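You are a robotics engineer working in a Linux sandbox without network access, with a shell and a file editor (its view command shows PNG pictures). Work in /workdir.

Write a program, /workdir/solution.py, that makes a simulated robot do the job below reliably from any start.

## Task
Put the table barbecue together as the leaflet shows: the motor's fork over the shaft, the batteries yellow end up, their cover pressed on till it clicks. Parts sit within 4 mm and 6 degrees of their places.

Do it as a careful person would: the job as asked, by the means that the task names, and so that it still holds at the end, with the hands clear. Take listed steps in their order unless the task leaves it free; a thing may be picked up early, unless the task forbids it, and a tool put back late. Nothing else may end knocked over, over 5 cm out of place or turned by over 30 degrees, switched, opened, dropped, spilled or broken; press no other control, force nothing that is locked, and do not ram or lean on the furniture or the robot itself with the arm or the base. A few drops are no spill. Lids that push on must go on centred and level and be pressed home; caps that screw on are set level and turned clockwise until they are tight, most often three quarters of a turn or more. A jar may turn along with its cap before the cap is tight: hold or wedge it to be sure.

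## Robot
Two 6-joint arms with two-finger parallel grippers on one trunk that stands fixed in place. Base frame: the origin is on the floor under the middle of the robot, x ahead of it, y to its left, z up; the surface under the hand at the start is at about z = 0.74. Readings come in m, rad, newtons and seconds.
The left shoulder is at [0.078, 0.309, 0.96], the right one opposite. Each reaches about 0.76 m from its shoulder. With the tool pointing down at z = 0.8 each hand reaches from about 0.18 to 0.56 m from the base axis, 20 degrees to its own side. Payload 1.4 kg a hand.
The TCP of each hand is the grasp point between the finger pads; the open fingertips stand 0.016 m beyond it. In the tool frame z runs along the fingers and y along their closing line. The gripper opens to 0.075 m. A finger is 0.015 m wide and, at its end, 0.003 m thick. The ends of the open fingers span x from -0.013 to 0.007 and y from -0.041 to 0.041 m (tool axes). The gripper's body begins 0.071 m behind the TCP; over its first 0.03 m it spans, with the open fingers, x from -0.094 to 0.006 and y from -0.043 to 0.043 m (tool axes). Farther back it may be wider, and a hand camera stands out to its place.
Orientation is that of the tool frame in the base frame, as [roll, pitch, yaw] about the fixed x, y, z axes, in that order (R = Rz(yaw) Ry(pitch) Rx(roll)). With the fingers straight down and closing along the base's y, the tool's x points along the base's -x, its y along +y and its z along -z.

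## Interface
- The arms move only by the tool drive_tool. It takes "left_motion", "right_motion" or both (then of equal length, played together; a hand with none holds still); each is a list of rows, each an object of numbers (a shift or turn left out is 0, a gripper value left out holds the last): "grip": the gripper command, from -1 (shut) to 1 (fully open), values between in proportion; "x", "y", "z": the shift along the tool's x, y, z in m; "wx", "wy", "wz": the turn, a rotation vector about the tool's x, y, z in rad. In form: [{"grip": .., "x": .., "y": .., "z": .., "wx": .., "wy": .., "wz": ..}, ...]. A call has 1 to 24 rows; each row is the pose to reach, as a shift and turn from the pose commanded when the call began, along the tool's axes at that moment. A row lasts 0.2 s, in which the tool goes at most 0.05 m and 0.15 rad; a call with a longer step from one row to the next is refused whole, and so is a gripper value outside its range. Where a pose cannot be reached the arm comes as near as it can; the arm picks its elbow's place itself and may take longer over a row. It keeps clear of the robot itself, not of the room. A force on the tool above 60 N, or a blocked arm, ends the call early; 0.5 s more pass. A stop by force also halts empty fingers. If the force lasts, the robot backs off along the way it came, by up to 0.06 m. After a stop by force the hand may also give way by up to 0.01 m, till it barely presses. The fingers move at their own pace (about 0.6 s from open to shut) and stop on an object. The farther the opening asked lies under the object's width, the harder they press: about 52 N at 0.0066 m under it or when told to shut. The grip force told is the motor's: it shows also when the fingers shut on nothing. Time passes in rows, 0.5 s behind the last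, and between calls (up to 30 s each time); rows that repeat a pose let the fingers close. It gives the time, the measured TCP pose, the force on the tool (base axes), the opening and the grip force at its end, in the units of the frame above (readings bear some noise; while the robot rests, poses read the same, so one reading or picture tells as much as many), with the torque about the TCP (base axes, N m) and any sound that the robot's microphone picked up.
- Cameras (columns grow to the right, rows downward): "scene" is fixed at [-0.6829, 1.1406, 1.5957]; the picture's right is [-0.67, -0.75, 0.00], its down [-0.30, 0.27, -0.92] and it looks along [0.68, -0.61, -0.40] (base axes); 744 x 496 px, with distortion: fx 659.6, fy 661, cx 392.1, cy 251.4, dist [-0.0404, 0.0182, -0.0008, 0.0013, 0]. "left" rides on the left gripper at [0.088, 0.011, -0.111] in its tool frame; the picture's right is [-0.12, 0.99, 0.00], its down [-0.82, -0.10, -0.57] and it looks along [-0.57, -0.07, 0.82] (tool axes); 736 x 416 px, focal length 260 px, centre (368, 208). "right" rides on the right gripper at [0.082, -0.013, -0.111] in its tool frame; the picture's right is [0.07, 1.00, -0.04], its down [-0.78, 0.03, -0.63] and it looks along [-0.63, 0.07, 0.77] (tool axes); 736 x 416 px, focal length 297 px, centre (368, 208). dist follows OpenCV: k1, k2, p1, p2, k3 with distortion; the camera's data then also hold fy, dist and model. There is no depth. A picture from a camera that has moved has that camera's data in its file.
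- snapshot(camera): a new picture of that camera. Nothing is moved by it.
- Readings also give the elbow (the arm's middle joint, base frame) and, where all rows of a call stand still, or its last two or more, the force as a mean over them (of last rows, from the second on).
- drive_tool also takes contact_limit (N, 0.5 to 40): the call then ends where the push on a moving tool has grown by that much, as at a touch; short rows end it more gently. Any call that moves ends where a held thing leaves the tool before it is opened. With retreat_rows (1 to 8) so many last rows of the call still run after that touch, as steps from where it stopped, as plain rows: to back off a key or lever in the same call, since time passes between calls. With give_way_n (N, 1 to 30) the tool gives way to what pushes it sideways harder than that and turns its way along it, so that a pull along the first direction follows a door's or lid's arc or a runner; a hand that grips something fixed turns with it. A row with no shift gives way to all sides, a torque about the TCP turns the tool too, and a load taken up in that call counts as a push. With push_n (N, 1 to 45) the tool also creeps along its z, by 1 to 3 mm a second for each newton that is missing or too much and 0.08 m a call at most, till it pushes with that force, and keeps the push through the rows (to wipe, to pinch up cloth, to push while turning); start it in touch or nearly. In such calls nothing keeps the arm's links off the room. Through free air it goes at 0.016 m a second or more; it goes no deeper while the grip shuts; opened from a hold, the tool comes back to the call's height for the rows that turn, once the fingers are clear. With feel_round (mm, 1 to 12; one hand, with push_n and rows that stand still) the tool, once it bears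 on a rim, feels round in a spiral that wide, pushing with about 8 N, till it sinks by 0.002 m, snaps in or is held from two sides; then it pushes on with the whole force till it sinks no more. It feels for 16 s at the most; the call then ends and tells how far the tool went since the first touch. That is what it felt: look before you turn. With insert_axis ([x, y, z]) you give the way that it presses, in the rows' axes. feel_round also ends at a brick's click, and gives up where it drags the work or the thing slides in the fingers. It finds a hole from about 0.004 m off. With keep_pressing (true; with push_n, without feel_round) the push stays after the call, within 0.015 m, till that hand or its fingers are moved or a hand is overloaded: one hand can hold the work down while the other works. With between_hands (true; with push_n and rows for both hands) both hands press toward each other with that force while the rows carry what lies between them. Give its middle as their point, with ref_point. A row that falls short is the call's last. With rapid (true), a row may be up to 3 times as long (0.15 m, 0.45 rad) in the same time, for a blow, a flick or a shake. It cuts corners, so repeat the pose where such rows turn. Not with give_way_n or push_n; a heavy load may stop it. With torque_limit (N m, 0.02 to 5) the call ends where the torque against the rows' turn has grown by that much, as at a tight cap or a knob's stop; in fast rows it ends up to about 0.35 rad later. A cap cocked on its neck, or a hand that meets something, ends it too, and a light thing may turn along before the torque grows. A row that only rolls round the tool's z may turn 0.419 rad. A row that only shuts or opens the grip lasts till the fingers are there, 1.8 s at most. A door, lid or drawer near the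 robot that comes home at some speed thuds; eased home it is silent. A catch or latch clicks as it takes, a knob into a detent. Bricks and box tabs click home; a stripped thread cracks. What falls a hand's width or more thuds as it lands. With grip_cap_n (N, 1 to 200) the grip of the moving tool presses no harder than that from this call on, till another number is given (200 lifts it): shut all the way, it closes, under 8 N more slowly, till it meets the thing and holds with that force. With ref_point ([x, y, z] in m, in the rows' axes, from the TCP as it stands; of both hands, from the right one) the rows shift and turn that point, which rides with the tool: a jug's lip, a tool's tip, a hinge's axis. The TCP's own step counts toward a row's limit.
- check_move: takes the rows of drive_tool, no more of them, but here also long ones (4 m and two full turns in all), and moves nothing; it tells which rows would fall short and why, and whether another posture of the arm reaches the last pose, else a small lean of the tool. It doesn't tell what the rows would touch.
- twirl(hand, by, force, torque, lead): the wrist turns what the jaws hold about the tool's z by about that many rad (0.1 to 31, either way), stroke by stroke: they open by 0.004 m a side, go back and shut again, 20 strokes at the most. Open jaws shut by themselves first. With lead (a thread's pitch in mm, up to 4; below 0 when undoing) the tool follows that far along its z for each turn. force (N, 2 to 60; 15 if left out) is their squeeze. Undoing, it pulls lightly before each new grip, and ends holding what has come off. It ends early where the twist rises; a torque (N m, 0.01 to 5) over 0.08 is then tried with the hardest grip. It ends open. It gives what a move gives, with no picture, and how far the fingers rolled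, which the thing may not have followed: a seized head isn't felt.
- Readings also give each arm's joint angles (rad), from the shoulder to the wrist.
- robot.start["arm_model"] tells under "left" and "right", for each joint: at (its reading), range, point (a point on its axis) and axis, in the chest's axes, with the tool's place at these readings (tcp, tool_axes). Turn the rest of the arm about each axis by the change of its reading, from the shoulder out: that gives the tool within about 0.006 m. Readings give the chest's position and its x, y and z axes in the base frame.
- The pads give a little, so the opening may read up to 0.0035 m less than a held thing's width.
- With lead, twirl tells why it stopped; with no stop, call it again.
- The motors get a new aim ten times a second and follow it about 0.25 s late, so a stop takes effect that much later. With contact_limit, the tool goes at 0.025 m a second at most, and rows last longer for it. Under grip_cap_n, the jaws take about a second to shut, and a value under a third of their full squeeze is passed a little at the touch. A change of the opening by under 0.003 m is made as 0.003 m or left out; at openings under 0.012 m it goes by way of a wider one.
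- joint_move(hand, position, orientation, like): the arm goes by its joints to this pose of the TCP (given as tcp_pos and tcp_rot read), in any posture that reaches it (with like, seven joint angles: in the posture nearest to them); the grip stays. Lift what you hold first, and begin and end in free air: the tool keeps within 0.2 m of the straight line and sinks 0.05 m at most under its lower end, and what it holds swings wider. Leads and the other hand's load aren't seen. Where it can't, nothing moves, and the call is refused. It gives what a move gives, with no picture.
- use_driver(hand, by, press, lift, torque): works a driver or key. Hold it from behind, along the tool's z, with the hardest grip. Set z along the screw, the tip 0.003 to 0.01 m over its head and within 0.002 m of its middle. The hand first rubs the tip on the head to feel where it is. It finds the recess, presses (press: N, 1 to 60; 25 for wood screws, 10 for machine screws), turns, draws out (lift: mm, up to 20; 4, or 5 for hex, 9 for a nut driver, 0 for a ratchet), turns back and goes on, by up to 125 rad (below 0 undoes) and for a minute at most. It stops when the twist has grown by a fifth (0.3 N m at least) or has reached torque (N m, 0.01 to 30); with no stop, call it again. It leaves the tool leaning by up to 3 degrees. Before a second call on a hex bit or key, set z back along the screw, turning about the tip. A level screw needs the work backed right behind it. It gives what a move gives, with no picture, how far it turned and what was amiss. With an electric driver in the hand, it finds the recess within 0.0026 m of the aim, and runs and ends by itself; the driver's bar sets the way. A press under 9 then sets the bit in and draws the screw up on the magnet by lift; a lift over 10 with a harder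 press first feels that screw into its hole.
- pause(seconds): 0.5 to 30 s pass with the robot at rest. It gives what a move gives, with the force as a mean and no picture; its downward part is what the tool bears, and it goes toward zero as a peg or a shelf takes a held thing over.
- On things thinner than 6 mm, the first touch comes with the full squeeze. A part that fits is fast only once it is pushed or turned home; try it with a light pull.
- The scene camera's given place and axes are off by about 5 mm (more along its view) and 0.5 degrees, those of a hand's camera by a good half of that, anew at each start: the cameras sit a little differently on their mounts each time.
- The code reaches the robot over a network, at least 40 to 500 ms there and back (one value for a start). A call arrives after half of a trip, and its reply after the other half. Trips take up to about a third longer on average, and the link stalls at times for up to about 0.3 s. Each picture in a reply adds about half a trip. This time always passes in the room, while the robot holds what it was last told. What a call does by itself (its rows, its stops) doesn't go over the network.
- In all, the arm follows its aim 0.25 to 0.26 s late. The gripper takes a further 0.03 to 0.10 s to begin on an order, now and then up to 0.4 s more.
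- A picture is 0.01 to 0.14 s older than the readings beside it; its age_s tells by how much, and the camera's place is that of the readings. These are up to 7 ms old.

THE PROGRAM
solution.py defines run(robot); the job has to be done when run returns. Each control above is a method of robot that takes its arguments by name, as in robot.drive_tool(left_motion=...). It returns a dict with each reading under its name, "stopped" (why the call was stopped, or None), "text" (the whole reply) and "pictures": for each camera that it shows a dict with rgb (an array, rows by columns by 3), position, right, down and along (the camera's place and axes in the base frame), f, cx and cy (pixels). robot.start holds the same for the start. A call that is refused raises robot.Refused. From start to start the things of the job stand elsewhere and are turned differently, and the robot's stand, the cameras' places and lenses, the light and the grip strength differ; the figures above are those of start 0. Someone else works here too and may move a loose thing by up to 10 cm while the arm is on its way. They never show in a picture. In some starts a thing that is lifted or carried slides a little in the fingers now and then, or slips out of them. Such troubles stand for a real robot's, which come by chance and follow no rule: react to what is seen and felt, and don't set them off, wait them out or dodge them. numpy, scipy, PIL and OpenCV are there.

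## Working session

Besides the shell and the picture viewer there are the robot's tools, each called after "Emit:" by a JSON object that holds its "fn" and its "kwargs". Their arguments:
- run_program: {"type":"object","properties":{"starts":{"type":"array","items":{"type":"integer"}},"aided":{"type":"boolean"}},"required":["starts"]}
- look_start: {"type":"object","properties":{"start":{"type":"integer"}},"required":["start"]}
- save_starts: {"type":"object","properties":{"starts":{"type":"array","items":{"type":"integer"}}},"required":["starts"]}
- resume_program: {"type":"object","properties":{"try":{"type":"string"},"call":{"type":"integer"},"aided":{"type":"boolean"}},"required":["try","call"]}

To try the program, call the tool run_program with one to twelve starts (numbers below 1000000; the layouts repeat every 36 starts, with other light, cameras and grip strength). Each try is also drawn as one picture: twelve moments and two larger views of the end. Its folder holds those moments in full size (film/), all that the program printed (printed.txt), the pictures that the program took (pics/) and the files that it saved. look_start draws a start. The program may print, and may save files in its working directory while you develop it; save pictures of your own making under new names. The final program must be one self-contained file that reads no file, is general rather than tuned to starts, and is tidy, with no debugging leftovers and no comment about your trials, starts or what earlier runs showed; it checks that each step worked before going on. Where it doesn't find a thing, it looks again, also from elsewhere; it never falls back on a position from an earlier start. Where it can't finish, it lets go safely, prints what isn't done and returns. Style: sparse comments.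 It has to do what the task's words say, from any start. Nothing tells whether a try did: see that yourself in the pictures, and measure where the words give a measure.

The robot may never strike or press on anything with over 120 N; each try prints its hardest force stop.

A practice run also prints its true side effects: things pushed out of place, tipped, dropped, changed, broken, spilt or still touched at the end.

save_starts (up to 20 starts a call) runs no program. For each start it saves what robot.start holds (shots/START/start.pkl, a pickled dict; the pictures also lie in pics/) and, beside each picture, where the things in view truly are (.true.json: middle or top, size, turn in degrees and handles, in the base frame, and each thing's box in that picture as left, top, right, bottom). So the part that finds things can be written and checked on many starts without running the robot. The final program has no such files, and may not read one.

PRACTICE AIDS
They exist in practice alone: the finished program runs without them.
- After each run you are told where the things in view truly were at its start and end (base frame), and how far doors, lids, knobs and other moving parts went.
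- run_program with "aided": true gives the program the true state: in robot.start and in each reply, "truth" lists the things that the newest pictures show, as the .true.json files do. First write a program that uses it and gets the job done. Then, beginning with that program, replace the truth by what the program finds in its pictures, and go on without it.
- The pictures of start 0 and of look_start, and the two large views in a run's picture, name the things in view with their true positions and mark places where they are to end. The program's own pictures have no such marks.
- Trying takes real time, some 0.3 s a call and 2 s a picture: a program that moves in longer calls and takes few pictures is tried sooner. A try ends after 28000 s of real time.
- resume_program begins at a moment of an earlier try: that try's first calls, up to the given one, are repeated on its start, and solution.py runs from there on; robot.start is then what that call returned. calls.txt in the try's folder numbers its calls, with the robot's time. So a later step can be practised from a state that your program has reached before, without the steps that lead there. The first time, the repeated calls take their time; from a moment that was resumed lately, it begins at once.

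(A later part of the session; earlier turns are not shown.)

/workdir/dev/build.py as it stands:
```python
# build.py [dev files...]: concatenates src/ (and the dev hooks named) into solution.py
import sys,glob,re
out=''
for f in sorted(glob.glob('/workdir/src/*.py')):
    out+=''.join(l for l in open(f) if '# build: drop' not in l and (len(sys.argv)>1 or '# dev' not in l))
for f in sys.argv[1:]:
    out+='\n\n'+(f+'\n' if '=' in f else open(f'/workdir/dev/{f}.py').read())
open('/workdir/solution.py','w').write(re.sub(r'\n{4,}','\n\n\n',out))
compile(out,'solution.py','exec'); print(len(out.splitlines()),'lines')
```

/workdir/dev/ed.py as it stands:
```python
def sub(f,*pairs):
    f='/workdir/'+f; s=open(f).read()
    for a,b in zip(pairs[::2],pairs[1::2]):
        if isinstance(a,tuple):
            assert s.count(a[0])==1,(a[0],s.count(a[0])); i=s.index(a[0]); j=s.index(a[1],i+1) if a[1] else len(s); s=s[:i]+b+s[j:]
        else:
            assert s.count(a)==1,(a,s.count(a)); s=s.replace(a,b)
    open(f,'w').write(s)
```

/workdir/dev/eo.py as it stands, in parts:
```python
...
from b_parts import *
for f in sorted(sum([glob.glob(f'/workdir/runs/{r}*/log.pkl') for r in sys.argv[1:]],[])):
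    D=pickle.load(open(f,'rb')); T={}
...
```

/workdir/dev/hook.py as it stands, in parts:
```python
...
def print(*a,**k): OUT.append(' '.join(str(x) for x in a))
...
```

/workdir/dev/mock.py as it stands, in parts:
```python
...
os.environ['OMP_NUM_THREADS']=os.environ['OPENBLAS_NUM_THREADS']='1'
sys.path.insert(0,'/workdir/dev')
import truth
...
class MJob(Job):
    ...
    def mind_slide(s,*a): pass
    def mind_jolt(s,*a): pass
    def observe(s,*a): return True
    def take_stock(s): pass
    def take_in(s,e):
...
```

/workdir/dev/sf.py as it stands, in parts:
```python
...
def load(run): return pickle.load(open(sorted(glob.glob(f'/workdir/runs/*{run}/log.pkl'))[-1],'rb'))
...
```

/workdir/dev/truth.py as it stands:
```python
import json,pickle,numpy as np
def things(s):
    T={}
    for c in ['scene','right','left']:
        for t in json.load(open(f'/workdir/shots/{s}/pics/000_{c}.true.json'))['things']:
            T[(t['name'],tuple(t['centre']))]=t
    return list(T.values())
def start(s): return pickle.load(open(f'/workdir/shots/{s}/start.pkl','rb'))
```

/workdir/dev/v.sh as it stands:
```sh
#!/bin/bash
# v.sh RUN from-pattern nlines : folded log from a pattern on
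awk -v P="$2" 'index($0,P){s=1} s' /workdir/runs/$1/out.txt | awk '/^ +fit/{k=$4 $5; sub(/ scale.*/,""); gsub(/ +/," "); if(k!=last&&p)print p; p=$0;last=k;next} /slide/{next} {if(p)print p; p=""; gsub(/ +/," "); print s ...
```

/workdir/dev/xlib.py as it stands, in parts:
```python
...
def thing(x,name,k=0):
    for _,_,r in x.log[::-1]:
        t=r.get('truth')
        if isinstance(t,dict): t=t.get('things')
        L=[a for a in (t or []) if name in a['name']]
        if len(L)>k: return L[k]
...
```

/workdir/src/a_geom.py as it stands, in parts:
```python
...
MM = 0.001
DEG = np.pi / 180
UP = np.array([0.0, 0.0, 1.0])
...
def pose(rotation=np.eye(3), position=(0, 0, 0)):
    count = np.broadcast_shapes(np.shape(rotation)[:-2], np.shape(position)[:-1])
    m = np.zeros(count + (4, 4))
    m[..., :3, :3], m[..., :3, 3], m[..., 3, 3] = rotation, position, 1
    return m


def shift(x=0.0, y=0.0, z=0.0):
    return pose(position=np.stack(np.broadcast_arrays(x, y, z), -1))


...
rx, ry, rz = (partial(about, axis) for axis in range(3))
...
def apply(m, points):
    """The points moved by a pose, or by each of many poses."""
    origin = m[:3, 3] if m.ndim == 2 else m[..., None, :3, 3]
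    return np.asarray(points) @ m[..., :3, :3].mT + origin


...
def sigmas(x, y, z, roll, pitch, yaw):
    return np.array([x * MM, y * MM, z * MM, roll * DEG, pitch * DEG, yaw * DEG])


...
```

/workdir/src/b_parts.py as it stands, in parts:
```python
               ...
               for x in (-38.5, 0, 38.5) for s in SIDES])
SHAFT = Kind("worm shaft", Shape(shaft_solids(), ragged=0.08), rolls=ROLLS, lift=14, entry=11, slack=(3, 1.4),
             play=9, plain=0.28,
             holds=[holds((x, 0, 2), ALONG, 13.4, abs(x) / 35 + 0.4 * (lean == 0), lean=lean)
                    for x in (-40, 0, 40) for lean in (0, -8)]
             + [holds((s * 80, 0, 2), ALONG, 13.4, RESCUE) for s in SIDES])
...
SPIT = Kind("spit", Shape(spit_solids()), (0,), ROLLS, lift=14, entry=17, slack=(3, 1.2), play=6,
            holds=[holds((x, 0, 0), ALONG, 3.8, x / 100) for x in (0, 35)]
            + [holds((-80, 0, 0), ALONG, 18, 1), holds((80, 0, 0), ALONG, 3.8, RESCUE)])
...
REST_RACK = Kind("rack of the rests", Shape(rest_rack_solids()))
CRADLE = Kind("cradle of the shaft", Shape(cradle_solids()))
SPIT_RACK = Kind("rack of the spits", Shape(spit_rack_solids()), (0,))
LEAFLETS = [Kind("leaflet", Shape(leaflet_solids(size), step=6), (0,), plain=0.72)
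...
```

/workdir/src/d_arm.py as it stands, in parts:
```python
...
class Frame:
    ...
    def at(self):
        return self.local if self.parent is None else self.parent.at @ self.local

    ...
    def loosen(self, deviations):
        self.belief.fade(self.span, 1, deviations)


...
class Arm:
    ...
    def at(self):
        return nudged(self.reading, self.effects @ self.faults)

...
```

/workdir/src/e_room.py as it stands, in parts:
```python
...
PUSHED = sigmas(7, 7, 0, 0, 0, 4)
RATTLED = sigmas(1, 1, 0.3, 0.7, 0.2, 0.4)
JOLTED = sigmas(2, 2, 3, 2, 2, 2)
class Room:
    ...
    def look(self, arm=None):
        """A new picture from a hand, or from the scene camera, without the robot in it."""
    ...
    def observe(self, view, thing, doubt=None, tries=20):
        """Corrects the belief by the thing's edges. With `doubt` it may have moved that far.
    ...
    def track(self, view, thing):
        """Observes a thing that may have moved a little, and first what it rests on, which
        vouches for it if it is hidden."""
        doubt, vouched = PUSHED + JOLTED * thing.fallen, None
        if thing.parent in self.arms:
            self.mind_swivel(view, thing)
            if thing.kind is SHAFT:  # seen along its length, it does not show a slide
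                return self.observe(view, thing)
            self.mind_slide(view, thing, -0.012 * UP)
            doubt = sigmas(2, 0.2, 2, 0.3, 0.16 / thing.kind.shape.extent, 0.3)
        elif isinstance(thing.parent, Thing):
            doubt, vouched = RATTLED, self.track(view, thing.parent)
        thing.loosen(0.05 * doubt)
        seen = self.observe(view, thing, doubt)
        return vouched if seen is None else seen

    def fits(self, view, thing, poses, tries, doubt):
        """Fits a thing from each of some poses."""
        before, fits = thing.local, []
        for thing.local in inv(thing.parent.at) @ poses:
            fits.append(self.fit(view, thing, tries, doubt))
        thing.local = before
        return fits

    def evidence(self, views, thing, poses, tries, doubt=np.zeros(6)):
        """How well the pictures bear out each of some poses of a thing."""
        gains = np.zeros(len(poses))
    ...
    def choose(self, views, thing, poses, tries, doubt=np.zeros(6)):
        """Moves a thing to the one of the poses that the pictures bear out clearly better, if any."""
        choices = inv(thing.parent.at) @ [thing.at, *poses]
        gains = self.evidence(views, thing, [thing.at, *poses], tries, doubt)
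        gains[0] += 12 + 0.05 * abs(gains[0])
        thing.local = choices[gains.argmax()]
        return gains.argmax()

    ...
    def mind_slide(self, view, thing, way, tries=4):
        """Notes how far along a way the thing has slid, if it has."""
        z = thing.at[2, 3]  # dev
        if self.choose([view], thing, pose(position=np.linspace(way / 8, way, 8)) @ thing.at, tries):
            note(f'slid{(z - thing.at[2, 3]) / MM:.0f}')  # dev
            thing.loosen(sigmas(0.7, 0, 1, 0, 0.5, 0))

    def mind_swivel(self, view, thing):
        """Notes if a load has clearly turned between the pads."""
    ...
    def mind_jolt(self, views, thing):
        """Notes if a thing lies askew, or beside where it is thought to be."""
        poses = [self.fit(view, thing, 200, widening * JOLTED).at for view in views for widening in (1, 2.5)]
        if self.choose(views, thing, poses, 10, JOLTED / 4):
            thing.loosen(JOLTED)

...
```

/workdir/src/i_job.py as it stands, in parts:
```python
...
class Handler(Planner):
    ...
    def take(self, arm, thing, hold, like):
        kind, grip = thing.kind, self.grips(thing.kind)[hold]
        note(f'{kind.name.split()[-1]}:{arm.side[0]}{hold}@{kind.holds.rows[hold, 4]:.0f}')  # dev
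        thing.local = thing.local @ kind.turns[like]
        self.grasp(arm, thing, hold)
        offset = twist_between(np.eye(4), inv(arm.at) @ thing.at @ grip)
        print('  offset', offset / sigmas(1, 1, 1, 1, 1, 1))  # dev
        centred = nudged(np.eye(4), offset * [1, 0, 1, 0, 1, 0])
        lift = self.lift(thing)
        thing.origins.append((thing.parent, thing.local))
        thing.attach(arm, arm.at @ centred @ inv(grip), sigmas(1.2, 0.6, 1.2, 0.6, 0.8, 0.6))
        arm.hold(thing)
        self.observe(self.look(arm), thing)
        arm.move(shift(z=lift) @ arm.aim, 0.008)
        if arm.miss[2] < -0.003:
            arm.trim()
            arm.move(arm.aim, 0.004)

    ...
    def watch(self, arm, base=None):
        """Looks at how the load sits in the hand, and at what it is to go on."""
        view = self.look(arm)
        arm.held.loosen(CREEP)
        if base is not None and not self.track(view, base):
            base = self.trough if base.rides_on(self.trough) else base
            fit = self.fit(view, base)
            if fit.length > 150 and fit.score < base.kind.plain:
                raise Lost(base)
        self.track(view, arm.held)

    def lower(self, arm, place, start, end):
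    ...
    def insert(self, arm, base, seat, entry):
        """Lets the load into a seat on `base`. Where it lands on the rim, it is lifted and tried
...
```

```bash
cd /workdir && cat /tmp/sp.py | head -30; python /tmp/sp.py spit 028_start31 028_start28 028_start32 | cut -c1-250; grep -h "lowered\|centred\| end spit \[\|NOTE spit" runs/028_start31/out.txt | awk '/NOTE spit/{s=1} s' | sed 's/  */ /g' | cut -c1-60 | head -32
```

```text
# per placed spit/shaft: truth series (axial coordinate, z) around the last lowering
import sys,pickle,glob; sys.path.insert(0,'/workdir/src')
from b_parts import *
np.set_printoptions(precision=1,suppress=True,linewidth=200)
name=sys.argv[1]
for run in sys.argv[2:]:
    D=pickle.load(open(sorted(glob.glob(f'/workdir/runs/*{run}/log.pkl'))[-1],'rb'))
    S={}
    for i,(n,k,r) in enumerate(D['log']):
        N={}
        for x in r.get('truth') or []: N.setdefault(x['name'].split()[-1],[]).append(x)
        if 'trough' not in N: continue
        t=N['trough'][0]; s=t['size'][0]/.312
        M=pose(rz(t['yaw']*DEG),(*t['centre'][:2],t['foot_top_z'][0]+.002))@shift(-.025*s,-.0225*s)
        for x in N.get(name,[]):
            p=apply(inv(M),x['centre'])/s/MM
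            if name=='spit':
                j=np.abs(NOTCHES-p[0]).argmin()
                if abs(p[0]-NOTCHES[j])>6 or abs(p[1]+38)>12 or p[2]>150: continue
                v=(round(p[1]+37.7,1),round(p[2]-133.6,1))
            else:
                j=0
                if abs(p[0])>12 or abs(p[1]-96.6)>6 or p[2]>126: continue
                v=(round(p[0],1),round(p[2]-110.6,1))
            L=S.setdefault(j,[])
            if not L or abs(L[-1][1][0]-v[0])>.35 or abs(L[-1][1][1]-v[1])>.6: L.append((i,v))
    print(run)
    for j,L in sorted(S.items())[::-1]: print(' ',j,' '.join(f'{i}:{a:+.1f}@{z:.0f}' for i,(a,z) in L))
028_start31
  5 408:+0.6@16 409:+0.6@12 410:-0.4@7 411:-0.4@3 412:+0.6@1 414:-2.4@6 415:-3.7@5 416:-1.7@3 418:-3.7@7 419:-3.7@5 420:-2.7@5 422:-3.7@6 423:-3.7@5 425:-3.7@0 486:-2.7@0 489:-3.7@0
  4 448:+0.3@14 449:+0.6@9 450:+1.9@6 451:+0.8@2 452:+0.8@0 454:+0.6@5 455:+0.8@3 456:+0.8@1 458:-0.4@4 459:-0.4@3 460:-0.4@1 462:-0.4@0 486:+0.6@0 489:-0.4@0 490:+0.6@0 492:-0.4@0
  3 482:+3.6@16 483:+3.6@12 484:+4.9@9 485:+3.6@3 486:+4.9@2 487:+4.9@0 489:+4.9@2 490:+5.1@0 492:+4.9@3 493:+5.1@1 495:+3.9@4 496:+3.6@2 497:+2.6@0
  2 519:+2.7@15 520:+2.7@12 521:+2.7@7 522:+2.7@3 523:+2.7@1 525:+2.7@0
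  1 545:+2.7@15 546:+1.7@10 547:+1.7@5 548:+1.7@2 549:+1.7@0
  0 604:+1.7@16 605:+2.0@14 607:+2.0@0
028_start28
  5 444:-2.7@15 445:-2.7@11 446:-2.7@8 447:-1.8@4 448:+1.6@2 450:-1.2@5 451:+0.3@3 453:-2.1@4 454:-1.8@3 456:-3.0@6 457:-3.4@4 458:-2.1@4 459:-3.0@-1 487:-3.4@-1 511:-3.0@-1
  4 479:+1.6@16 480:+2.0@12 481:+2.0@9 482:+2.9@4 483:+2.0@1 485:+2.5@5 486:+1.6@2 487:+1.6@1 489:+1.6@-1
  3 509:+0.5@16 510:+0.9@13 511:+0.9@7 512:+0.9@4 513:+0.5@0 515:+0.5@-1
  2 535:+0.4@16 536:-0.9@11 537:+0.0@8 538:+0.0@4 539:+0.0@1 541:+0.0@-1
  1 561:-0.2@16 562:-1.4@11 563:-0.2@8 564:-0.2@3 565:-0.5@1 567:-0.5@-1
  0 587:-0.7@14 588:+0.2@10 589:-0.7@6 590:+0.2@4 591:-0.7@-1
028_start32
  5 522:+0.7@14 523:+1.7@11 524:+1.7@6 525:+1.7@2 526:+0.7@1 528:+0.7@6 529:+0.7@4 530:+0.7@2 532:+0.7@-0
  4 552:-0.6@14 553:-0.6@10 554:-0.6@7 555:+0.6@3 556:+0.6@-0
  3 578:-1.0@14 579:-1.0@11 580:-1.0@7 581:-1.0@5 582:-1.0@1 584:-0.7@5 585:+0.3@3 586:-0.7@1 588:-0.7@-0
  2 608:-0.4@13 609:+0.6@11 610:+0.8@7 611:+0.6@4 612:+1.8@-0 614:+0.6@4 615:+0.6@3 616:+0.8@1 618:+0.6@-0
  1 639:+0.5@14 640:+0.5@9 641:+0.5@5 642:+0.5@3 643:+0.5@-0
  0 665:+1.1@15 666:+0.8@10 667:+1.3@7 668:+1.1@2 669:+1.3@-0
NOTE spit:r5@30 391
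 lowered [ 4.7 0.6 0. 0.3 -1.7 -0.2]
 centred [ 2.81 0.85 1.96 0. -0.78 0.01]
 centred [ 1.35 0.78 3.75 0. -0.09 -0.19]
 centred [ 0.94 0.3 3.95 0. -0.13 -0.24]
 end spit [True] [-0.4 0.7 -0.8 -0. -0.1 0.1]
NOTE spit:l5@30 430
 lowered [ 1.1 -0.9 0.4 -0.3 -0.4 0.2]
 centred [ 1.41 -0.84 0.61 -0. -0.3 -0. ]
 centred [ 0.95 -0.3 1.09 0. -0.28 -0.18]
 end spit [True] [ 0.4 -0.1 -0.3 -0. 0.1 0.5]
NOTE spit:l4@20 467
 lowered [ 1.5 0.3 3. 0. -0.7 0.3]
 centred [ 1.47 -0.02 3.26 0. -0.57 -0.05]
 centred [ 3.06 -0.34 1.48 -0. 0.85 -0.07]
 centred [ 0.53 0.14 0.48 -0. 0.75 -0.01]
 end spit [True] [ 1.3 0.8 0.3 -0. 0.2 0.2]
NOTE spit:l4@20 504
 lowered [ 0.7 0.4 0.9 -0.4 0.6 0.1]
 end spit [True] [ 1.3 0.3 0.2 -0. 0.2 0.2]
NOTE spit:l3@10 530
 lowered [ 0.2 0.6 1.3 -0. -0.5 0.1]
 end spit [True] [ 0.6 0.7 0.1 -0. 0. -0.1]
NOTE spit:l3@10 556
 end spit [True, True] [-1.1 0.8 -0.1 0. 0.1 -0.2]
 end spit [True, True] [ 0.4 0.8 -0.1 0. -0.1 0.1]
 end spit [True, True] [ 1.9 1.3 -0.1 -0. -0.2 -0.1]
 end spit [True, True] [ 1.7 1.3 -0.1 0. -0.1 0.1]
 end spit [True, True] [ 1. 1.4 -0. 0. -0.2 -0.1]
NOTE spit:l25@10 584
 lowered [ 1. 0.3 2.8 0.1 -0.1 0.2]
 end spit [True] [ 1.2 1.1 0.1 -0. -0.2 0. ]
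```

View /workdir/runs/028_start31/film.png

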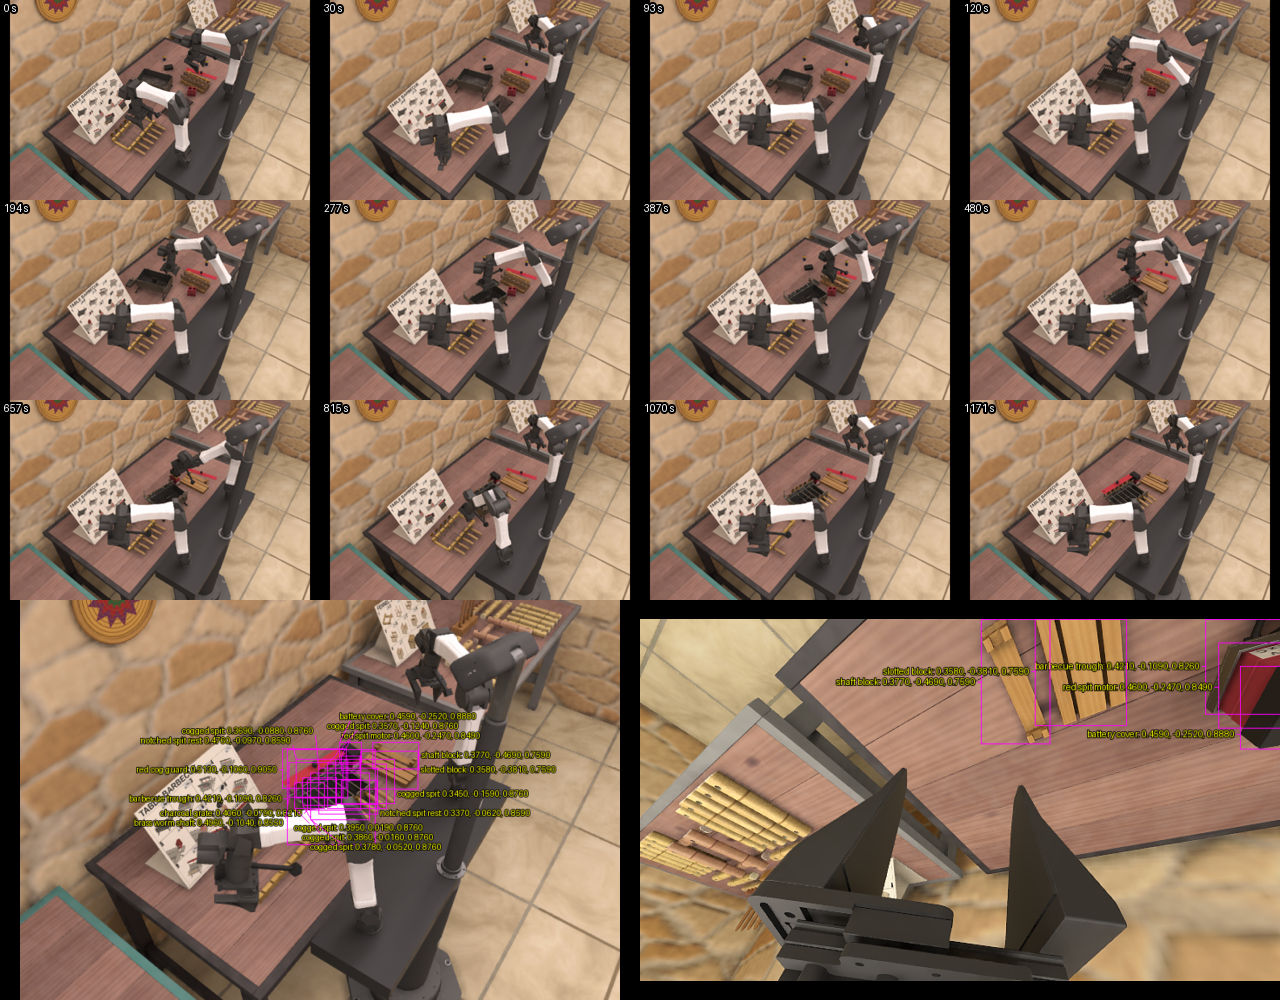

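```bash
cd /workdir && cat > /tmp/ax.py <<'EOF'
import sys,pickle,glob,re; sys.path.insert(0,'/workdir/src')
from b_parts import *
np.set_printoptions(precision=1,suppress=True,linewidth=200)
name=sys.argv[1]; K={'spit':('spit','rack of the spits','rack'),'shaft':('worm shaft','cradle of the shaft','')}[name]; A=[]
for f in sorted(sum([glob.glob(f'/workdir/runs/{r}*/log.pkl') for r in sys.argv[2:]],[])):
    D=pickle.load(open(f,'rb')); txt=open(f.replace('log.pkl','out.txt')).read(); R=[]
    for m in re.finditer(rf'NOTE {name}:([lr])\d+@(-?\d+) (\d+)\n(.*?) end {K[0]} ',txt,re.S):
        b=m[4]
        if 'NOTE [' in b or 'lowered' not in b: continue
        ids=lambda s,k:[int(x) for x in re.findall(rf'fit (\d+) pic \d+ {k} \d',s)]
        pre,post=b.split('  offset',1); end=max(post.rfind('lowered'),post.rfind('centred'))
        h=[D['fits'][i] for i in ids(post[:end],K[0])]; tr=D['fits'][ids(post[:end],'trough')[-1]]
        c=lambda F,k:inv(F['camera'])@F[k]
        bel=float(re.findall(r'-?\d+\.\d*',post[end:])[0]); p=h[-1]['pic']
        N={}
        for x in D['log'][p][2].get('truth') or []: N.setdefault(x['name'].split()[-1],[]).append(x)
        if 'trough' not in N or name not in N: continue
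        t=N['trough'][0]; s=h[-1]['scale']; M=pose(rz(t['yaw']*DEG),(*t['centre'][:2],t['foot_top_z'][0]+.002))@shift(-.025*s,-.0225*s)
        rel=lambda X:(inv(c(tr,'at'))@X)[:3,3]/s/MM; ax=int(name=='spit')
        tru=min([apply(inv(M),x['centre'])/s/MM for x in N[name]],key=lambda q:norm(q-rel(c(h[-1],'at'))))
        e0,e1=rel(c(h[0],'guess'))[ax]-tru[ax],bel+(-37.7-('028' in f) if ax else .8*('028' in f))-tru[ax]
        R.append(f'{m[2]}:{e0:+.1f}/{e1:+.1f}'); A.append((int(m[2]),e0,e1))
    print(f.split('/')[3][1:],*R)
A=np.array(A); print('mean',A.mean(0),'sd',A.std(0))
EOF
python /tmp/ax.py spit 024 028; python /tmp/ax.py shaft 024 028 | tr '\n' ' '
```

```text
24_start40 10:-0.5/-0.5 10:-0.5/-0.2 10:-0.8/-0.5 10:-2.4/-1.3 10:-1.8/-1.8 10:-2.2/-2.4
24_start42 0:-3.1/-2.4 0:-1.5/-1.1 0:-2.0/-1.2 10:-1.3/-1.0 20:-0.7/-1.9 30:-0.4/+2.3
24_start43
24_start48 10:-1.2/-0.6 10:-1.2/-0.7 10:-0.7/-0.7 20:-2.0/-2.7 30:-2.0/+1.5 40:-0.8/-0.7
24_start49 0:-0.9/-1.2 0:-1.2/-1.3 0:-2.1/-2.3 10:-1.8/-2.1 10:-1.7/-2.0 20:-2.6/-3.8
24_start51 0:-1.5/-0.8 0:-0.4/-1.2 0:-1.2/-2.2 10:-3.1/-2.6 20:-3.6/-3.1 30:-4.5/-3.5
24_start54 0:-2.1/-1.6 0:-1.3/-1.1 0:-0.9/-0.9 10:-1.3/-1.4 30:-2.0/+2.0 40:-0.6/-1.2
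24_start55 0:-1.0/-1.0 0:-1.1/-1.0 0:-0.6/-0.7 0:-0.9/-0.6 10:-0.8/-1.7 10:-2.2/-2.9
28_start21 0:+0.1/+1.0 0:+0.1/+1.2 0:-0.7/+0.1 0:-0.6/+0.6 0:-1.4/+0.2 10:-0.1/+0.2
28_start23 0:+0.2/-0.0 0:-0.3/-0.0 0:-0.3/-0.7 0:+0.2/-0.4 0:-0.2/-1.1 0:-0.8/-1.5
28_start24
28_start28 30:-3.6/+1.2 20:-2.1/-2.4 20:-2.0/-2.1 10:-0.9/-0.9 10:-1.0/-0.8 10:+0.2/+0.1
28_start29
28_start30
28_start31 30:-0.5/+3.5 30:-0.4/+0.2 20:-1.3/-3.3 20:-1.4/-3.2 10:-1.4/-2.7 10:-1.8/-2.2
28_start32 0:-1.0/-0.8 0:-1.0/-0.9 10:-0.8/-0.9 10:-0.3/-1.3 10:-1.3/-1.5 20:-0.8/-2.3
mean [10.  -1.2 -1. ] sd [10.8  0.9  1.4]
24_start40 20:+1.4/+1.7 24_start42 0:+2.3/+2.2 24_start43 10:+2.3/+2.3 24_start48 0:+1.1/+1.3 24_start49 20:-4.1/-4.2 24_start51 0:-1.1/-1.1 24_start54 30:+2.1/+2.3 24_start55 10:+1.2/+1.5 28_start21 0:+0.4/+0.5 28_start23 0:-1.3/-1.3 28_start24 28_start28 20:+1.4/+1.6 28_start29 28_start30 28_start31 20:-1.5/-1.2 28_start32 10:+1.5/+1.4 mean [10.8  0.5  0.5] sd [10.   1.8  1.9] 
```

```bash
cd /workdir && sed -n '/^class Belief/,$p' src/a_geom.py; sed -n '1,/^FAULTS/p' src/d_arm.py
```

```text
from b_parts import *  # build: drop
from c_view import *  # build: drop


# ---------------------------------------------------------------- what is known, and how well

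class Belief:
    """One Kalman filter over the kit's size, the arms' faults and all poses."""

    def __init__(self):
        self.spread, self.members = np.zeros((0, 0)), []
        self.scale = 1.0
        self.span = self.join(self, [0.025])

    def join(self, member, deviations):
        first = len(self.spread)
        self.spread = block_diag(self.spread, np.diag(np.square(deviations)))
        self.members.append(member)
        return slice(first, len(self.spread))

    def correct(self, change):
        self.scale *= 1 + change[0]

    def fade(self, span, share, deviations):
        """Keeps a share of what is known about some states and adds new doubt."""
        self.spread[span] *= share
        self.spread[:, span] *= share
        self.spread[span, span] += np.diag(np.square(deviations))

    def update(self, slope, noise, information, pull):
        shared = self.spread @ slope.T
        gain = shared @ inv(np.eye(6) + information @ (slope @ shared + noise))
        self.spread -= gain @ information @ shared.T
        self.spread = (self.spread + self.spread.T) / 2
        change = gain @ pull
        for member in self.members:
            member.correct(change[member.span])


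class Frame:
    """An estimated pose, fixed to a parent frame or to the room."""

    def __init__(self, belief, parent, local, deviations):
        self.belief, self.parent, self.local = belief, parent, local
        self.span = belief.join(self, deviations)

    @property
    def at(self):
        return self.local if self.parent is None else self.parent.at @ self.local

    def correct(self, change):
        self.local = nudged(self.local, change)

    def slope(self):
        """How the pose in the room follows from the filter's states."""
        slope, axes = np.zeros((6, len(self.belief.spread))), np.eye(3)
        if self.parent is not None:
            axes = self.parent.at[:3, :3]
            slope = lever(axes @ self.local[:3, 3]) @ self.parent.slope()
        slope[:, self.span] += both(axes)
        return slope

    def attach(self, parent, at, deviations):
        self.parent, self.local = parent, inv(parent.at) @ at
        self.belief.fade(self.span, 0, deviations)

    def loosen(self, deviations):
        self.belief.fade(self.span, 1, deviations)


class Thing(Frame):
    def __init__(self, kind, parent, local, deviations):
        super().__init__(parent.belief, parent, local, deviations)
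        self.kind, self.fallen, self.pulls, self.tried, self.origins = kind, False, 0, [], []

    @property
    def body(self):
        """The shape, and the map from its nominal axes into the room."""
        return self.kind.shape, self.at @ pose(np.eye(3) * self.belief.scale)

    def rides_on(self, frame):
        return (frame in (self, self.parent)
                or isinstance(self.parent, Thing) and self.parent.rides_on(frame))


# ---------------------------------------------------------------- the arms

LIMITS = np.array([[-2.5, -1.535, -1.33, -3.106, -1.535, -2.059],
                   [2.5, 2.059, 1.483, -0.035, 1.535, 2.059]])
INNER_LIMITS = LIMITS + [[0.05, 0.05, 0.2, 0.05, 0.05, 0.03], [-0.03] * 6]
SHOULDER, UPPER_ARM = np.array([0.02, 0, 0]), np.array([0, 0, 0.264])
FOREARM, WRIST = np.array([0.245, 0, 0.06]), np.array([0, 0, -0.074])
HAND = np.array([0.044, 0, 0.1663])
WIDEST = 0.075
PAD = 0.0075  # from the TCP to the middle of the pads' ends

# Joint offsets and gains, sag, the foot's shift and tilt, the tool's, and a rest that drifts.
DRIFT = sigmas(0.7, 0.7, 0.8, 0.15, 0.15, 0.15)
FAULTS = np.r_[0.02, 0.015, 0.02, 0.03, 0.03, 0.03, [0.005] * 6, 0.002, 0.003, 0.012, 0.012,
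```

```bash
cd /workdir && cat > /tmp/e4.py <<'EOF'
import sys; sys.path.insert(0,'/workdir/dev')
from ed import sub
sub('src/e_room.py',
("        doubt, vouched = PUSHED + JOLTED * thing.fallen, None","    def fits("),
'''        if thing.parent in self.arms:
            return self.track_load(view, thing)
        doubt, vouched = PUSHED + JOLTED * thing.fallen, None
        if isinstance(thing.parent, Thing):
            doubt, vouched = RATTLED, self.track(view, thing.parent)
        thing.loosen(0.05 * doubt)
        seen = self.observe(view, thing, doubt)
        return vouched if seen is None else seen

    def track_load(self, view, thing, carried=True):
        """A rod in the hand is seen along its length, which does not show how far it sticks out."""
        doubt = sigmas(2, 0.2, 2, 0.3, 0.16 / thing.kind.shape.extent, 0.3)
        if carried:
            self.mind_swivel(view, thing)
            if thing.kind is not SHAFT:
                self.mind_slide(view, thing, -0.012 * UP)
        before, is_rod = thing.local, thing.kind in (SHAFT, SPIT)
        seen = self.observe(view, thing, doubt if carried and not is_rod else None)
        thing.local = thing.local @ shift((inv(thing.local) @ before)[0, 3] * is_rod)
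        return seen

''')
sub('src/i_job.py',"        self.observe(self.look(arm), thing)\n","        self.track_load(self.look(arm), thing, carried=False)\n",
"        self.track(view, arm.held)\n","        self.track_load(view, arm.held)\n")
sub('src/e_room.py','''        if thing.parent in self.arms:
            return self.track_load(view, thing)
''','',"        seen = self.observe(view, thing, doubt if carried","        self.observe(view, thing, doubt if carried","is_rod)\n        return seen\n","is_rod)\n")
EOF
python /tmp/e4.py; X="down\|fit" dev/v.sh 028_start21 "NOTE spit:l2@0" 9;  awk '/NOTE spit:l2@0/{s=1} s' runs/028_start21/out.txt | grep -m1 -B9 " end spit" | cut -c1-100; X="down\|fit" dev/v.sh 028_start21 "NOTE shaft" 16 | tail -n 10; python /tmp/sp.py shaft 028_start21; python dev/rel.py 028_start21 grate 44 100 | awk 'NR%4==1'
```

```text
NOTE spit:l2@0 432
 width 0.0038 miss [ 0.56 -0.23 0.32 0.07 -0.18 -0.17]
 offset [ 0.42 0.24 -0.1 -0.03 0.1 -0.06]
STATE 441
 over [-0. -0.] [ 0.12 -1.19 29.32 0.13 -0.19 0.18] miss [-1.19 -0.29 0.58 -0.16 -0.14 0.18] [ 0.4 -0.4 0.1]
 over [-0. -0.] [-0.76 -0.6 24.87 -0.12 -0. -0.03] miss [-0.68 0.68 1.09 -0.02 0.12 -0.04] [-1.3 1.7 -0.6]
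 over [-0. -0.] [ 0.23 0.99 19.79 -0.13 -0.11 -0.04] miss [ 1.06 -0.06 0.01 -0.13 0.1 -0.04] [ 1.2 -2.2 1.3]
 lowered [ 1.6 0.8 0.3 0.1 -0.7 -0.1]
NOTE c 455
     fit 1651 pic 463 trough 0.62/4435 d [-0.4 -0.1 -0.1  0.1  0.   0. ] scale 0.9867
     fit 1652 pic 463 trough 0.63/4453 d [-0.4 -0.1 -0.2  0.1 -0.   0. ] scale 0.9867
     fit 1653 pic 463 spit 0.59/666 d [-0.7  0.  -3.8 -1.4 -0.2 -0.7] scale 0.9867
     fit 1654 pic 463 spit 0.64/665 d [-0.9 -0.9 -7.8 -3.   0.2 -0.6] scale 0.9867
     fit 1655 pic 463 spit 0.56/683 d [-0.5  0.7 -0.7 -0.2 -0.  -0.8] scale 0.9867
     fit 1656 pic 463 spit 0.60/668 d [-0.  -0.1 -0.3 -0.1 -0.   0. ] scale 0.9867
     fit 1657 pic 463 spit 0.63/670 d [-0.  -0.  -0.1 -0.  -0.   0. ] scale 0.9867
  slide [209. 231. 254.]
     fit 1658 pic 463 spit 0.62/669 d [-0.1 -0.2 -0.7 -0.3  0.   0. ] scale 0.9867
  end spit [True] [ 0.9 -0.9 -8.4 -0.  -3.2 -0.6]
 over [-0. -0.] [ 0. -0.31 13.88 0.1 0.13 -0. ] miss [-0.07 0.32 0.04 -0.08 -0.13 -0. ] [ 0.4 -0.8 -0.5]
 lowered [ 2.8 0.5 2.4 -0. -0.7 0.2]
NOTE c 265
 centred [ 1.29 0.4 3.28 0. -0.39 0.17]
NOTE c 268
 centred [ 2.16 0.56 2.4 -0. -0.63 0.18]
NOTE c 271
 centred [ 1.5 0.86 2.8 -0. -0.09 -0.02]
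 end worm shaft [True] [ 2.1 0.3 -6.2 0. 3.4 -0.5]
NOTE ? 279
028_start21
  0 259:+0.8@14 260:+0.8@12 261:+1.8@9 262:+1.8@5 263:+3.9@1 265:+1.8@3 266:+1.8@2 268:+1.8@3 269:+2.8@1 271:+0.8@4 272:+1.8@2 274:+1.8@1 290:+1.3@1
44 [  -9.2 -188.5   43.6] 1 t1
50 [ -1.6   0.3 141.8] 0 t1
54 [ -0.6   0.3 122.6] 0 t1
58 [ -0.5  -0.7 107.4] 0 t1
62 [-0.5 -0.7 91.2] 0 t1
66 [-0.5 -1.7 77. ] 0 t0
70 [ -1.5  -2.8 128.6] 0 t0
74 [ -1.5  -2.8 115.5] 0 t0
78 [-0.5 -1.7 99.3] 0 t1
82 [-2.5 -3.8 83.1] 0 t0
87 [  0.4   0.4 147.9] 0 t1
91 [ -1.6  -0.7 128.6] 0 t0
95 [ -1.6   0.3 112.4] 0 t0
99 [-0.6  1.3 96.2] 0 t0
```

```bash
cd /workdir && (python dev/mock.py 24,29,34,0,9 > /tmp/o1 & python dev/mock.py 30,35,7,20,27 > /tmp/o2; wait); cat /tmp/o1 /tmp/o2
```

```text
24 6s grL0 
  File "/workdir/dev/hook.py", line 26, in fit
    t=time.time(); F=_fit(s,view,thing,*a,**k); d=twist_between(thing.at,F.at)/sigmas(1,1,1,1,1,1)
                     ~~~~^^^^^^^^^^^^^^^^^^^^^
  File "/workdir/src/e_room.py", line 108, in fit
    slope, noise = self.expect(view, thing)
                   ~~~~~~~~~~~^^^^^^^^^^^^^
  File "/workdir/src/e_room.py", line 89, in expect
    self.restored(view)
    ~~~~~~~~~~~~~^^^^^^
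  File "/workdir/src/e_room.py", line 82, in restored
    if view.reading is not None:
       ^^^^^^^^^^^^
AttributeError: 'NoneType' object has no attribute 'reading'

29 0s grL47 
  File "/workdir/dev/hook.py", line 26, in fit
    t=time.time(); F=_fit(s,view,thing,*a,**k); d=twist_between(thing.at,F.at)/sigmas(1,1,1,1,1,1)
                     ~~~~^^^^^^^^^^^^^^^^^^^^^
  File "/workdir/src/e_room.py", line 108, in fit
    slope, noise = self.expect(view, thing)
                   ~~~~~~~~~~~^^^^^^^^^^^^^
  File "/workdir/src/e_room.py", line 89, in expect
    self.restored(view)
    ~~~~~~~~~~~~~^^^^^^
  File "/workdir/src/e_room.py", line 82, in restored
    if view.reading is not None:
       ^^^^^^^^^^^^
AttributeError: 'NoneType' object has no attribute 'reading'

34 0s grR30 
  File "/workdir/dev/hook.py", line 26, in fit
    t=time.time(); F=_fit(s,view,thing,*a,**k); d=twist_between(thing.at,F.at)/sigmas(1,1,1,1,1,1)
                     ~~~~^^^^^^^^^^^^^^^^^^^^^
  File "/workdir/src/e_room.py", line 108, in fit
    slope, noise = self.expect(view, thing)
                   ~~~~~~~~~~~^^^^^^^^^^^^^
  File "/workdir/src/e_room.py", line 89, in expect
    self.restored(view)
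    ~~~~~~~~~~~~~^^^^^^
  File "/workdir/src/e_room.py", line 82, in restored
    if view.reading is not None:
       ^^^^^^^^^^^^
AttributeError: 'NoneType' object has no attribute 'reading'

0 0s grR47 
  File "/workdir/dev/hook.py", line 26, in fit
    t=time.time(); F=_fit(s,view,thing,*a,**k); d=twist_between(thing.at,F.at)/sigmas(1,1,1,1,1,1)
                     ~~~~^^^^^^^^^^^^^^^^^^^^^
  File "/workdir/src/e_room.py", line 108, in fit
    slope, noise = self.expect(view, thing)
                   ~~~~~~~~~~~^^^^^^^^^^^^^
  File "/workdir/src/e_room.py", line 89, in expect
    self.restored(view)
    ~~~~~~~~~~~~~^^^^^^
  File "/workdir/src/e_room.py", line 82, in restored
    if view.reading is not None:
       ^^^^^^^^^^^^
AttributeError: 'NoneType' object has no attribute 'reading'

9 0s grL40 
  File "/workdir/dev/hook.py", line 26, in fit
    t=time.time(); F=_fit(s,view,thing,*a,**k); d=twist_between(thing.at,F.at)/sigmas(1,1,1,1,1,1)
                     ~~~~^^^^^^^^^^^^^^^^^^^^^
  File "/workdir/src/e_room.py", line 108, in fit
    slope, noise = self.expect(view, thing)
                   ~~~~~~~~~~~^^^^^^^^^^^^^
  File "/workdir/src/e_room.py", line 89, in expect
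    self.restored(view)
    ~~~~~~~~~~~~~^^^^^^
  File "/workdir/src/e_room.py", line 82, in restored
    if view.reading is not None:
       ^^^^^^^^^^^^
AttributeError: 'NoneType' object has no attribute 'reading'

30 6s grR30 
  File "/workdir/dev/hook.py", line 26, in fit
    t=time.time(); F=_fit(s,view,thing,*a,**k); d=twist_between(thing.at,F.at)/sigmas(1,1,1,1,1,1)
                     ~~~~^^^^^^^^^^^^^^^^^^^^^
  File "/workdir/src/e_room.py", line 108, in fit
    slope, noise = self.expect(view, thing)
                   ~~~~~~~~~~~^^^^^^^^^^^^^
  File "/workdir/src/e_room.py", line 89, in expect
    self.restored(view)
    ~~~~~~~~~~~~~^^^^^^
  File "/workdir/src/e_room.py", line 82, in restored
    if view.reading is not None:
       ^^^^^^^^^^^^
AttributeError: 'NoneType' object has no attribute 'reading'

35 0s grR60 
  File "/workdir/dev/hook.py", line 26, in fit
    t=time.time(); F=_fit(s,view,thing,*a,**k); d=twist_between(thing.at,F.at)/sigmas(1,1,1,1,1,1)
                     ~~~~^^^^^^^^^^^^^^^^^^^^^
  File "/workdir/src/e_room.py", line 108, in fit
    slope, noise = self.expect(view, thing)
                   ~~~~~~~~~~~^^^^^^^^^^^^^
  File "/workdir/src/e_room.py", line 89, in expect
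    self.restored(view)
    ~~~~~~~~~~~~~^^^^^^
  File "/workdir/src/e_room.py", line 82, in restored
    if view.reading is not None:
       ^^^^^^^^^^^^
AttributeError: 'NoneType' object has no attribute 'reading'

7 0s grR30 
  File "/workdir/dev/hook.py", line 26, in fit
    t=time.time(); F=_fit(s,view,thing,*a,**k); d=twist_between(thing.at,F.at)/sigmas(1,1,1,1,1,1)
                     ~~~~^^^^^^^^^^^^^^^^^^^^^
  File "/workdir/src/e_room.py", line 108, in fit
    slope, noise = self.expect(view, thing)
                   ~~~~~~~~~~~^^^^^^^^^^^^^
  File "/workdir/src/e_room.py", line 89, in expect
    self.restored(view)
    ~~~~~~~~~~~~~^^^^^^
  File "/workdir/src/e_room.py", line 82, in restored
    if view.reading is not None:
       ^^^^^^^^^^^^
AttributeError: 'NoneType' object has no attribute 'reading'

20 5s grR0 
  File "/workdir/dev/hook.py", line 26, in fit
    t=time.time(); F=_fit(s,view,thing,*a,**k); d=twist_between(thing.at,F.at)/sigmas(1,1,1,1,1,1)
                     ~~~~^^^^^^^^^^^^^^^^^^^^^
  File "/workdir/src/e_room.py", line 108, in fit
    slope, noise = self.expect(view, thing)
                   ~~~~~~~~~~~^^^^^^^^^^^^^
  File "/workdir/src/e_room.py", line 89, in expect
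    self.restored(view)
    ~~~~~~~~~~~~~^^^^^^
  File "/workdir/src/e_room.py", line 82, in restored
    if view.reading is not None:
       ^^^^^^^^^^^^
AttributeError: 'NoneType' object has no attribute 'reading'

27 0s grL10 
  File "/workdir/dev/hook.py", line 26, in fit
    t=time.time(); F=_fit(s,view,thing,*a,**k); d=twist_between(thing.at,F.at)/sigmas(1,1,1,1,1,1)
                     ~~~~^^^^^^^^^^^^^^^^^^^^^
  File "/workdir/src/e_room.py", line 108, in fit
    slope, noise = self.expect(view, thing)
                   ~~~~~~~~~~~^^^^^^^^^^^^^
  File "/workdir/src/e_room.py", line 89, in expect
    self.restored(view)
    ~~~~~~~~~~~~~^^^^^^
  File "/workdir/src/e_room.py", line 82, in restored
    if view.reading is not None:
       ^^^^^^^^^^^^
AttributeError: 'NoneType' object has no attribute 'reading'
```

```bash
cd /workdir && python - <<'EOF'
import sys; sys.path.insert(0,'/workdir/dev')
from ed import sub
sub('dev/mock.py',"    def mind_jolt(s,*a): pass\n","    def mind_jolt(s,*a): pass\n    def track_load(s,*a,**k): pass\n","[-600:]","[-250:]")
sub('src/e_room.py','''        """Notes if a thing lies askew, or beside where it is thought to be."""''','''        """Notes if a thing lies askew on its seat, or beside it."""''',
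"""        if self.choose(views, thing, poses, 10, JOLTED / 4):""","""        poses = [at for at in poses if at[2, 3] > thing.at[2, 3] - 0.002]
        if poses and self.choose(views, thing, poses, 10, JOLTED / 4):""")
EOF
(python dev/mock.py 24,29,34,0,9 > /tmp/o1 & python dev/mock.py 30,35,7,20,27 > /tmp/o2; wait); cat /tmp/o1 /tmp/o2
```

```text
Still running in the background as job /tmp/bash_jobs.1000/497899e18f61 (pid 10971).
```

```bash
cat /tmp/o1 /tmp/o2; cd /workdir; python dev/build.py hook r0
```

```text
24 115s grL0 [trR47 0.34,0.17,-164] grL0 reL20 reL15 shR13 moL0 baR0 baL52 coR52 SP guR20
29 87s grL47 [trR30 0.44,0.05,-169] grL20 reR20 reR40 shR13 moR0 baR40 pull15 baR40 (coR20*) coR0 SP guR20
34 83s grR30 [trR20 0.39,-0.03,-177] grR10 reR0 reR20 shR8 moR0 baR40 baR30 nopull (coR20*) coR0 SP guR0
0 102s grR47 [trR47 0.48,0.00,-173] grL30 reR20 reR40 shR13 moR10 baR0 baR0 coR40 SP guR20
9 101s grL40 [trR0 0.39,-0.03,-131] grR10 reR10 reR10 shR21 moR0 baR0 baR0 coR30 SP guR20
30 102s grR30 [trL10 0.34,-0.01,-99] grR0 reR10 reR0 shR21 moR0 baR0 baR0 coR52 SP guR52
35 223s grR60 (moR10) [trR40 0.56,-0.10,-102] [trR10 0.38,-0.06,-174] grR10 reR0 reR10 shR8 moR10 baL30 baR0 coR40 SP guR0
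7 89s grR30 [trR0 0.39,-0.09,-102] grR0 reR10 reR0 shR21 moR0 baR60 (baR60) baR10 coR20 SP guR20
20 109s grR0 [trR0 0.34,-0.16,-104] grR0 reR0 reR0 shR13 moR0 baR40 (baR66*) baR0 coR30 SP guR40
27 138s grL10 (moL0) [trL0 0.36,0.06,-160] grL0 reR10 reR30 shR8 moL10 baR0 baL30 pull15 (coL30*) coL10 SP pull15 guR30
2688 lines
```

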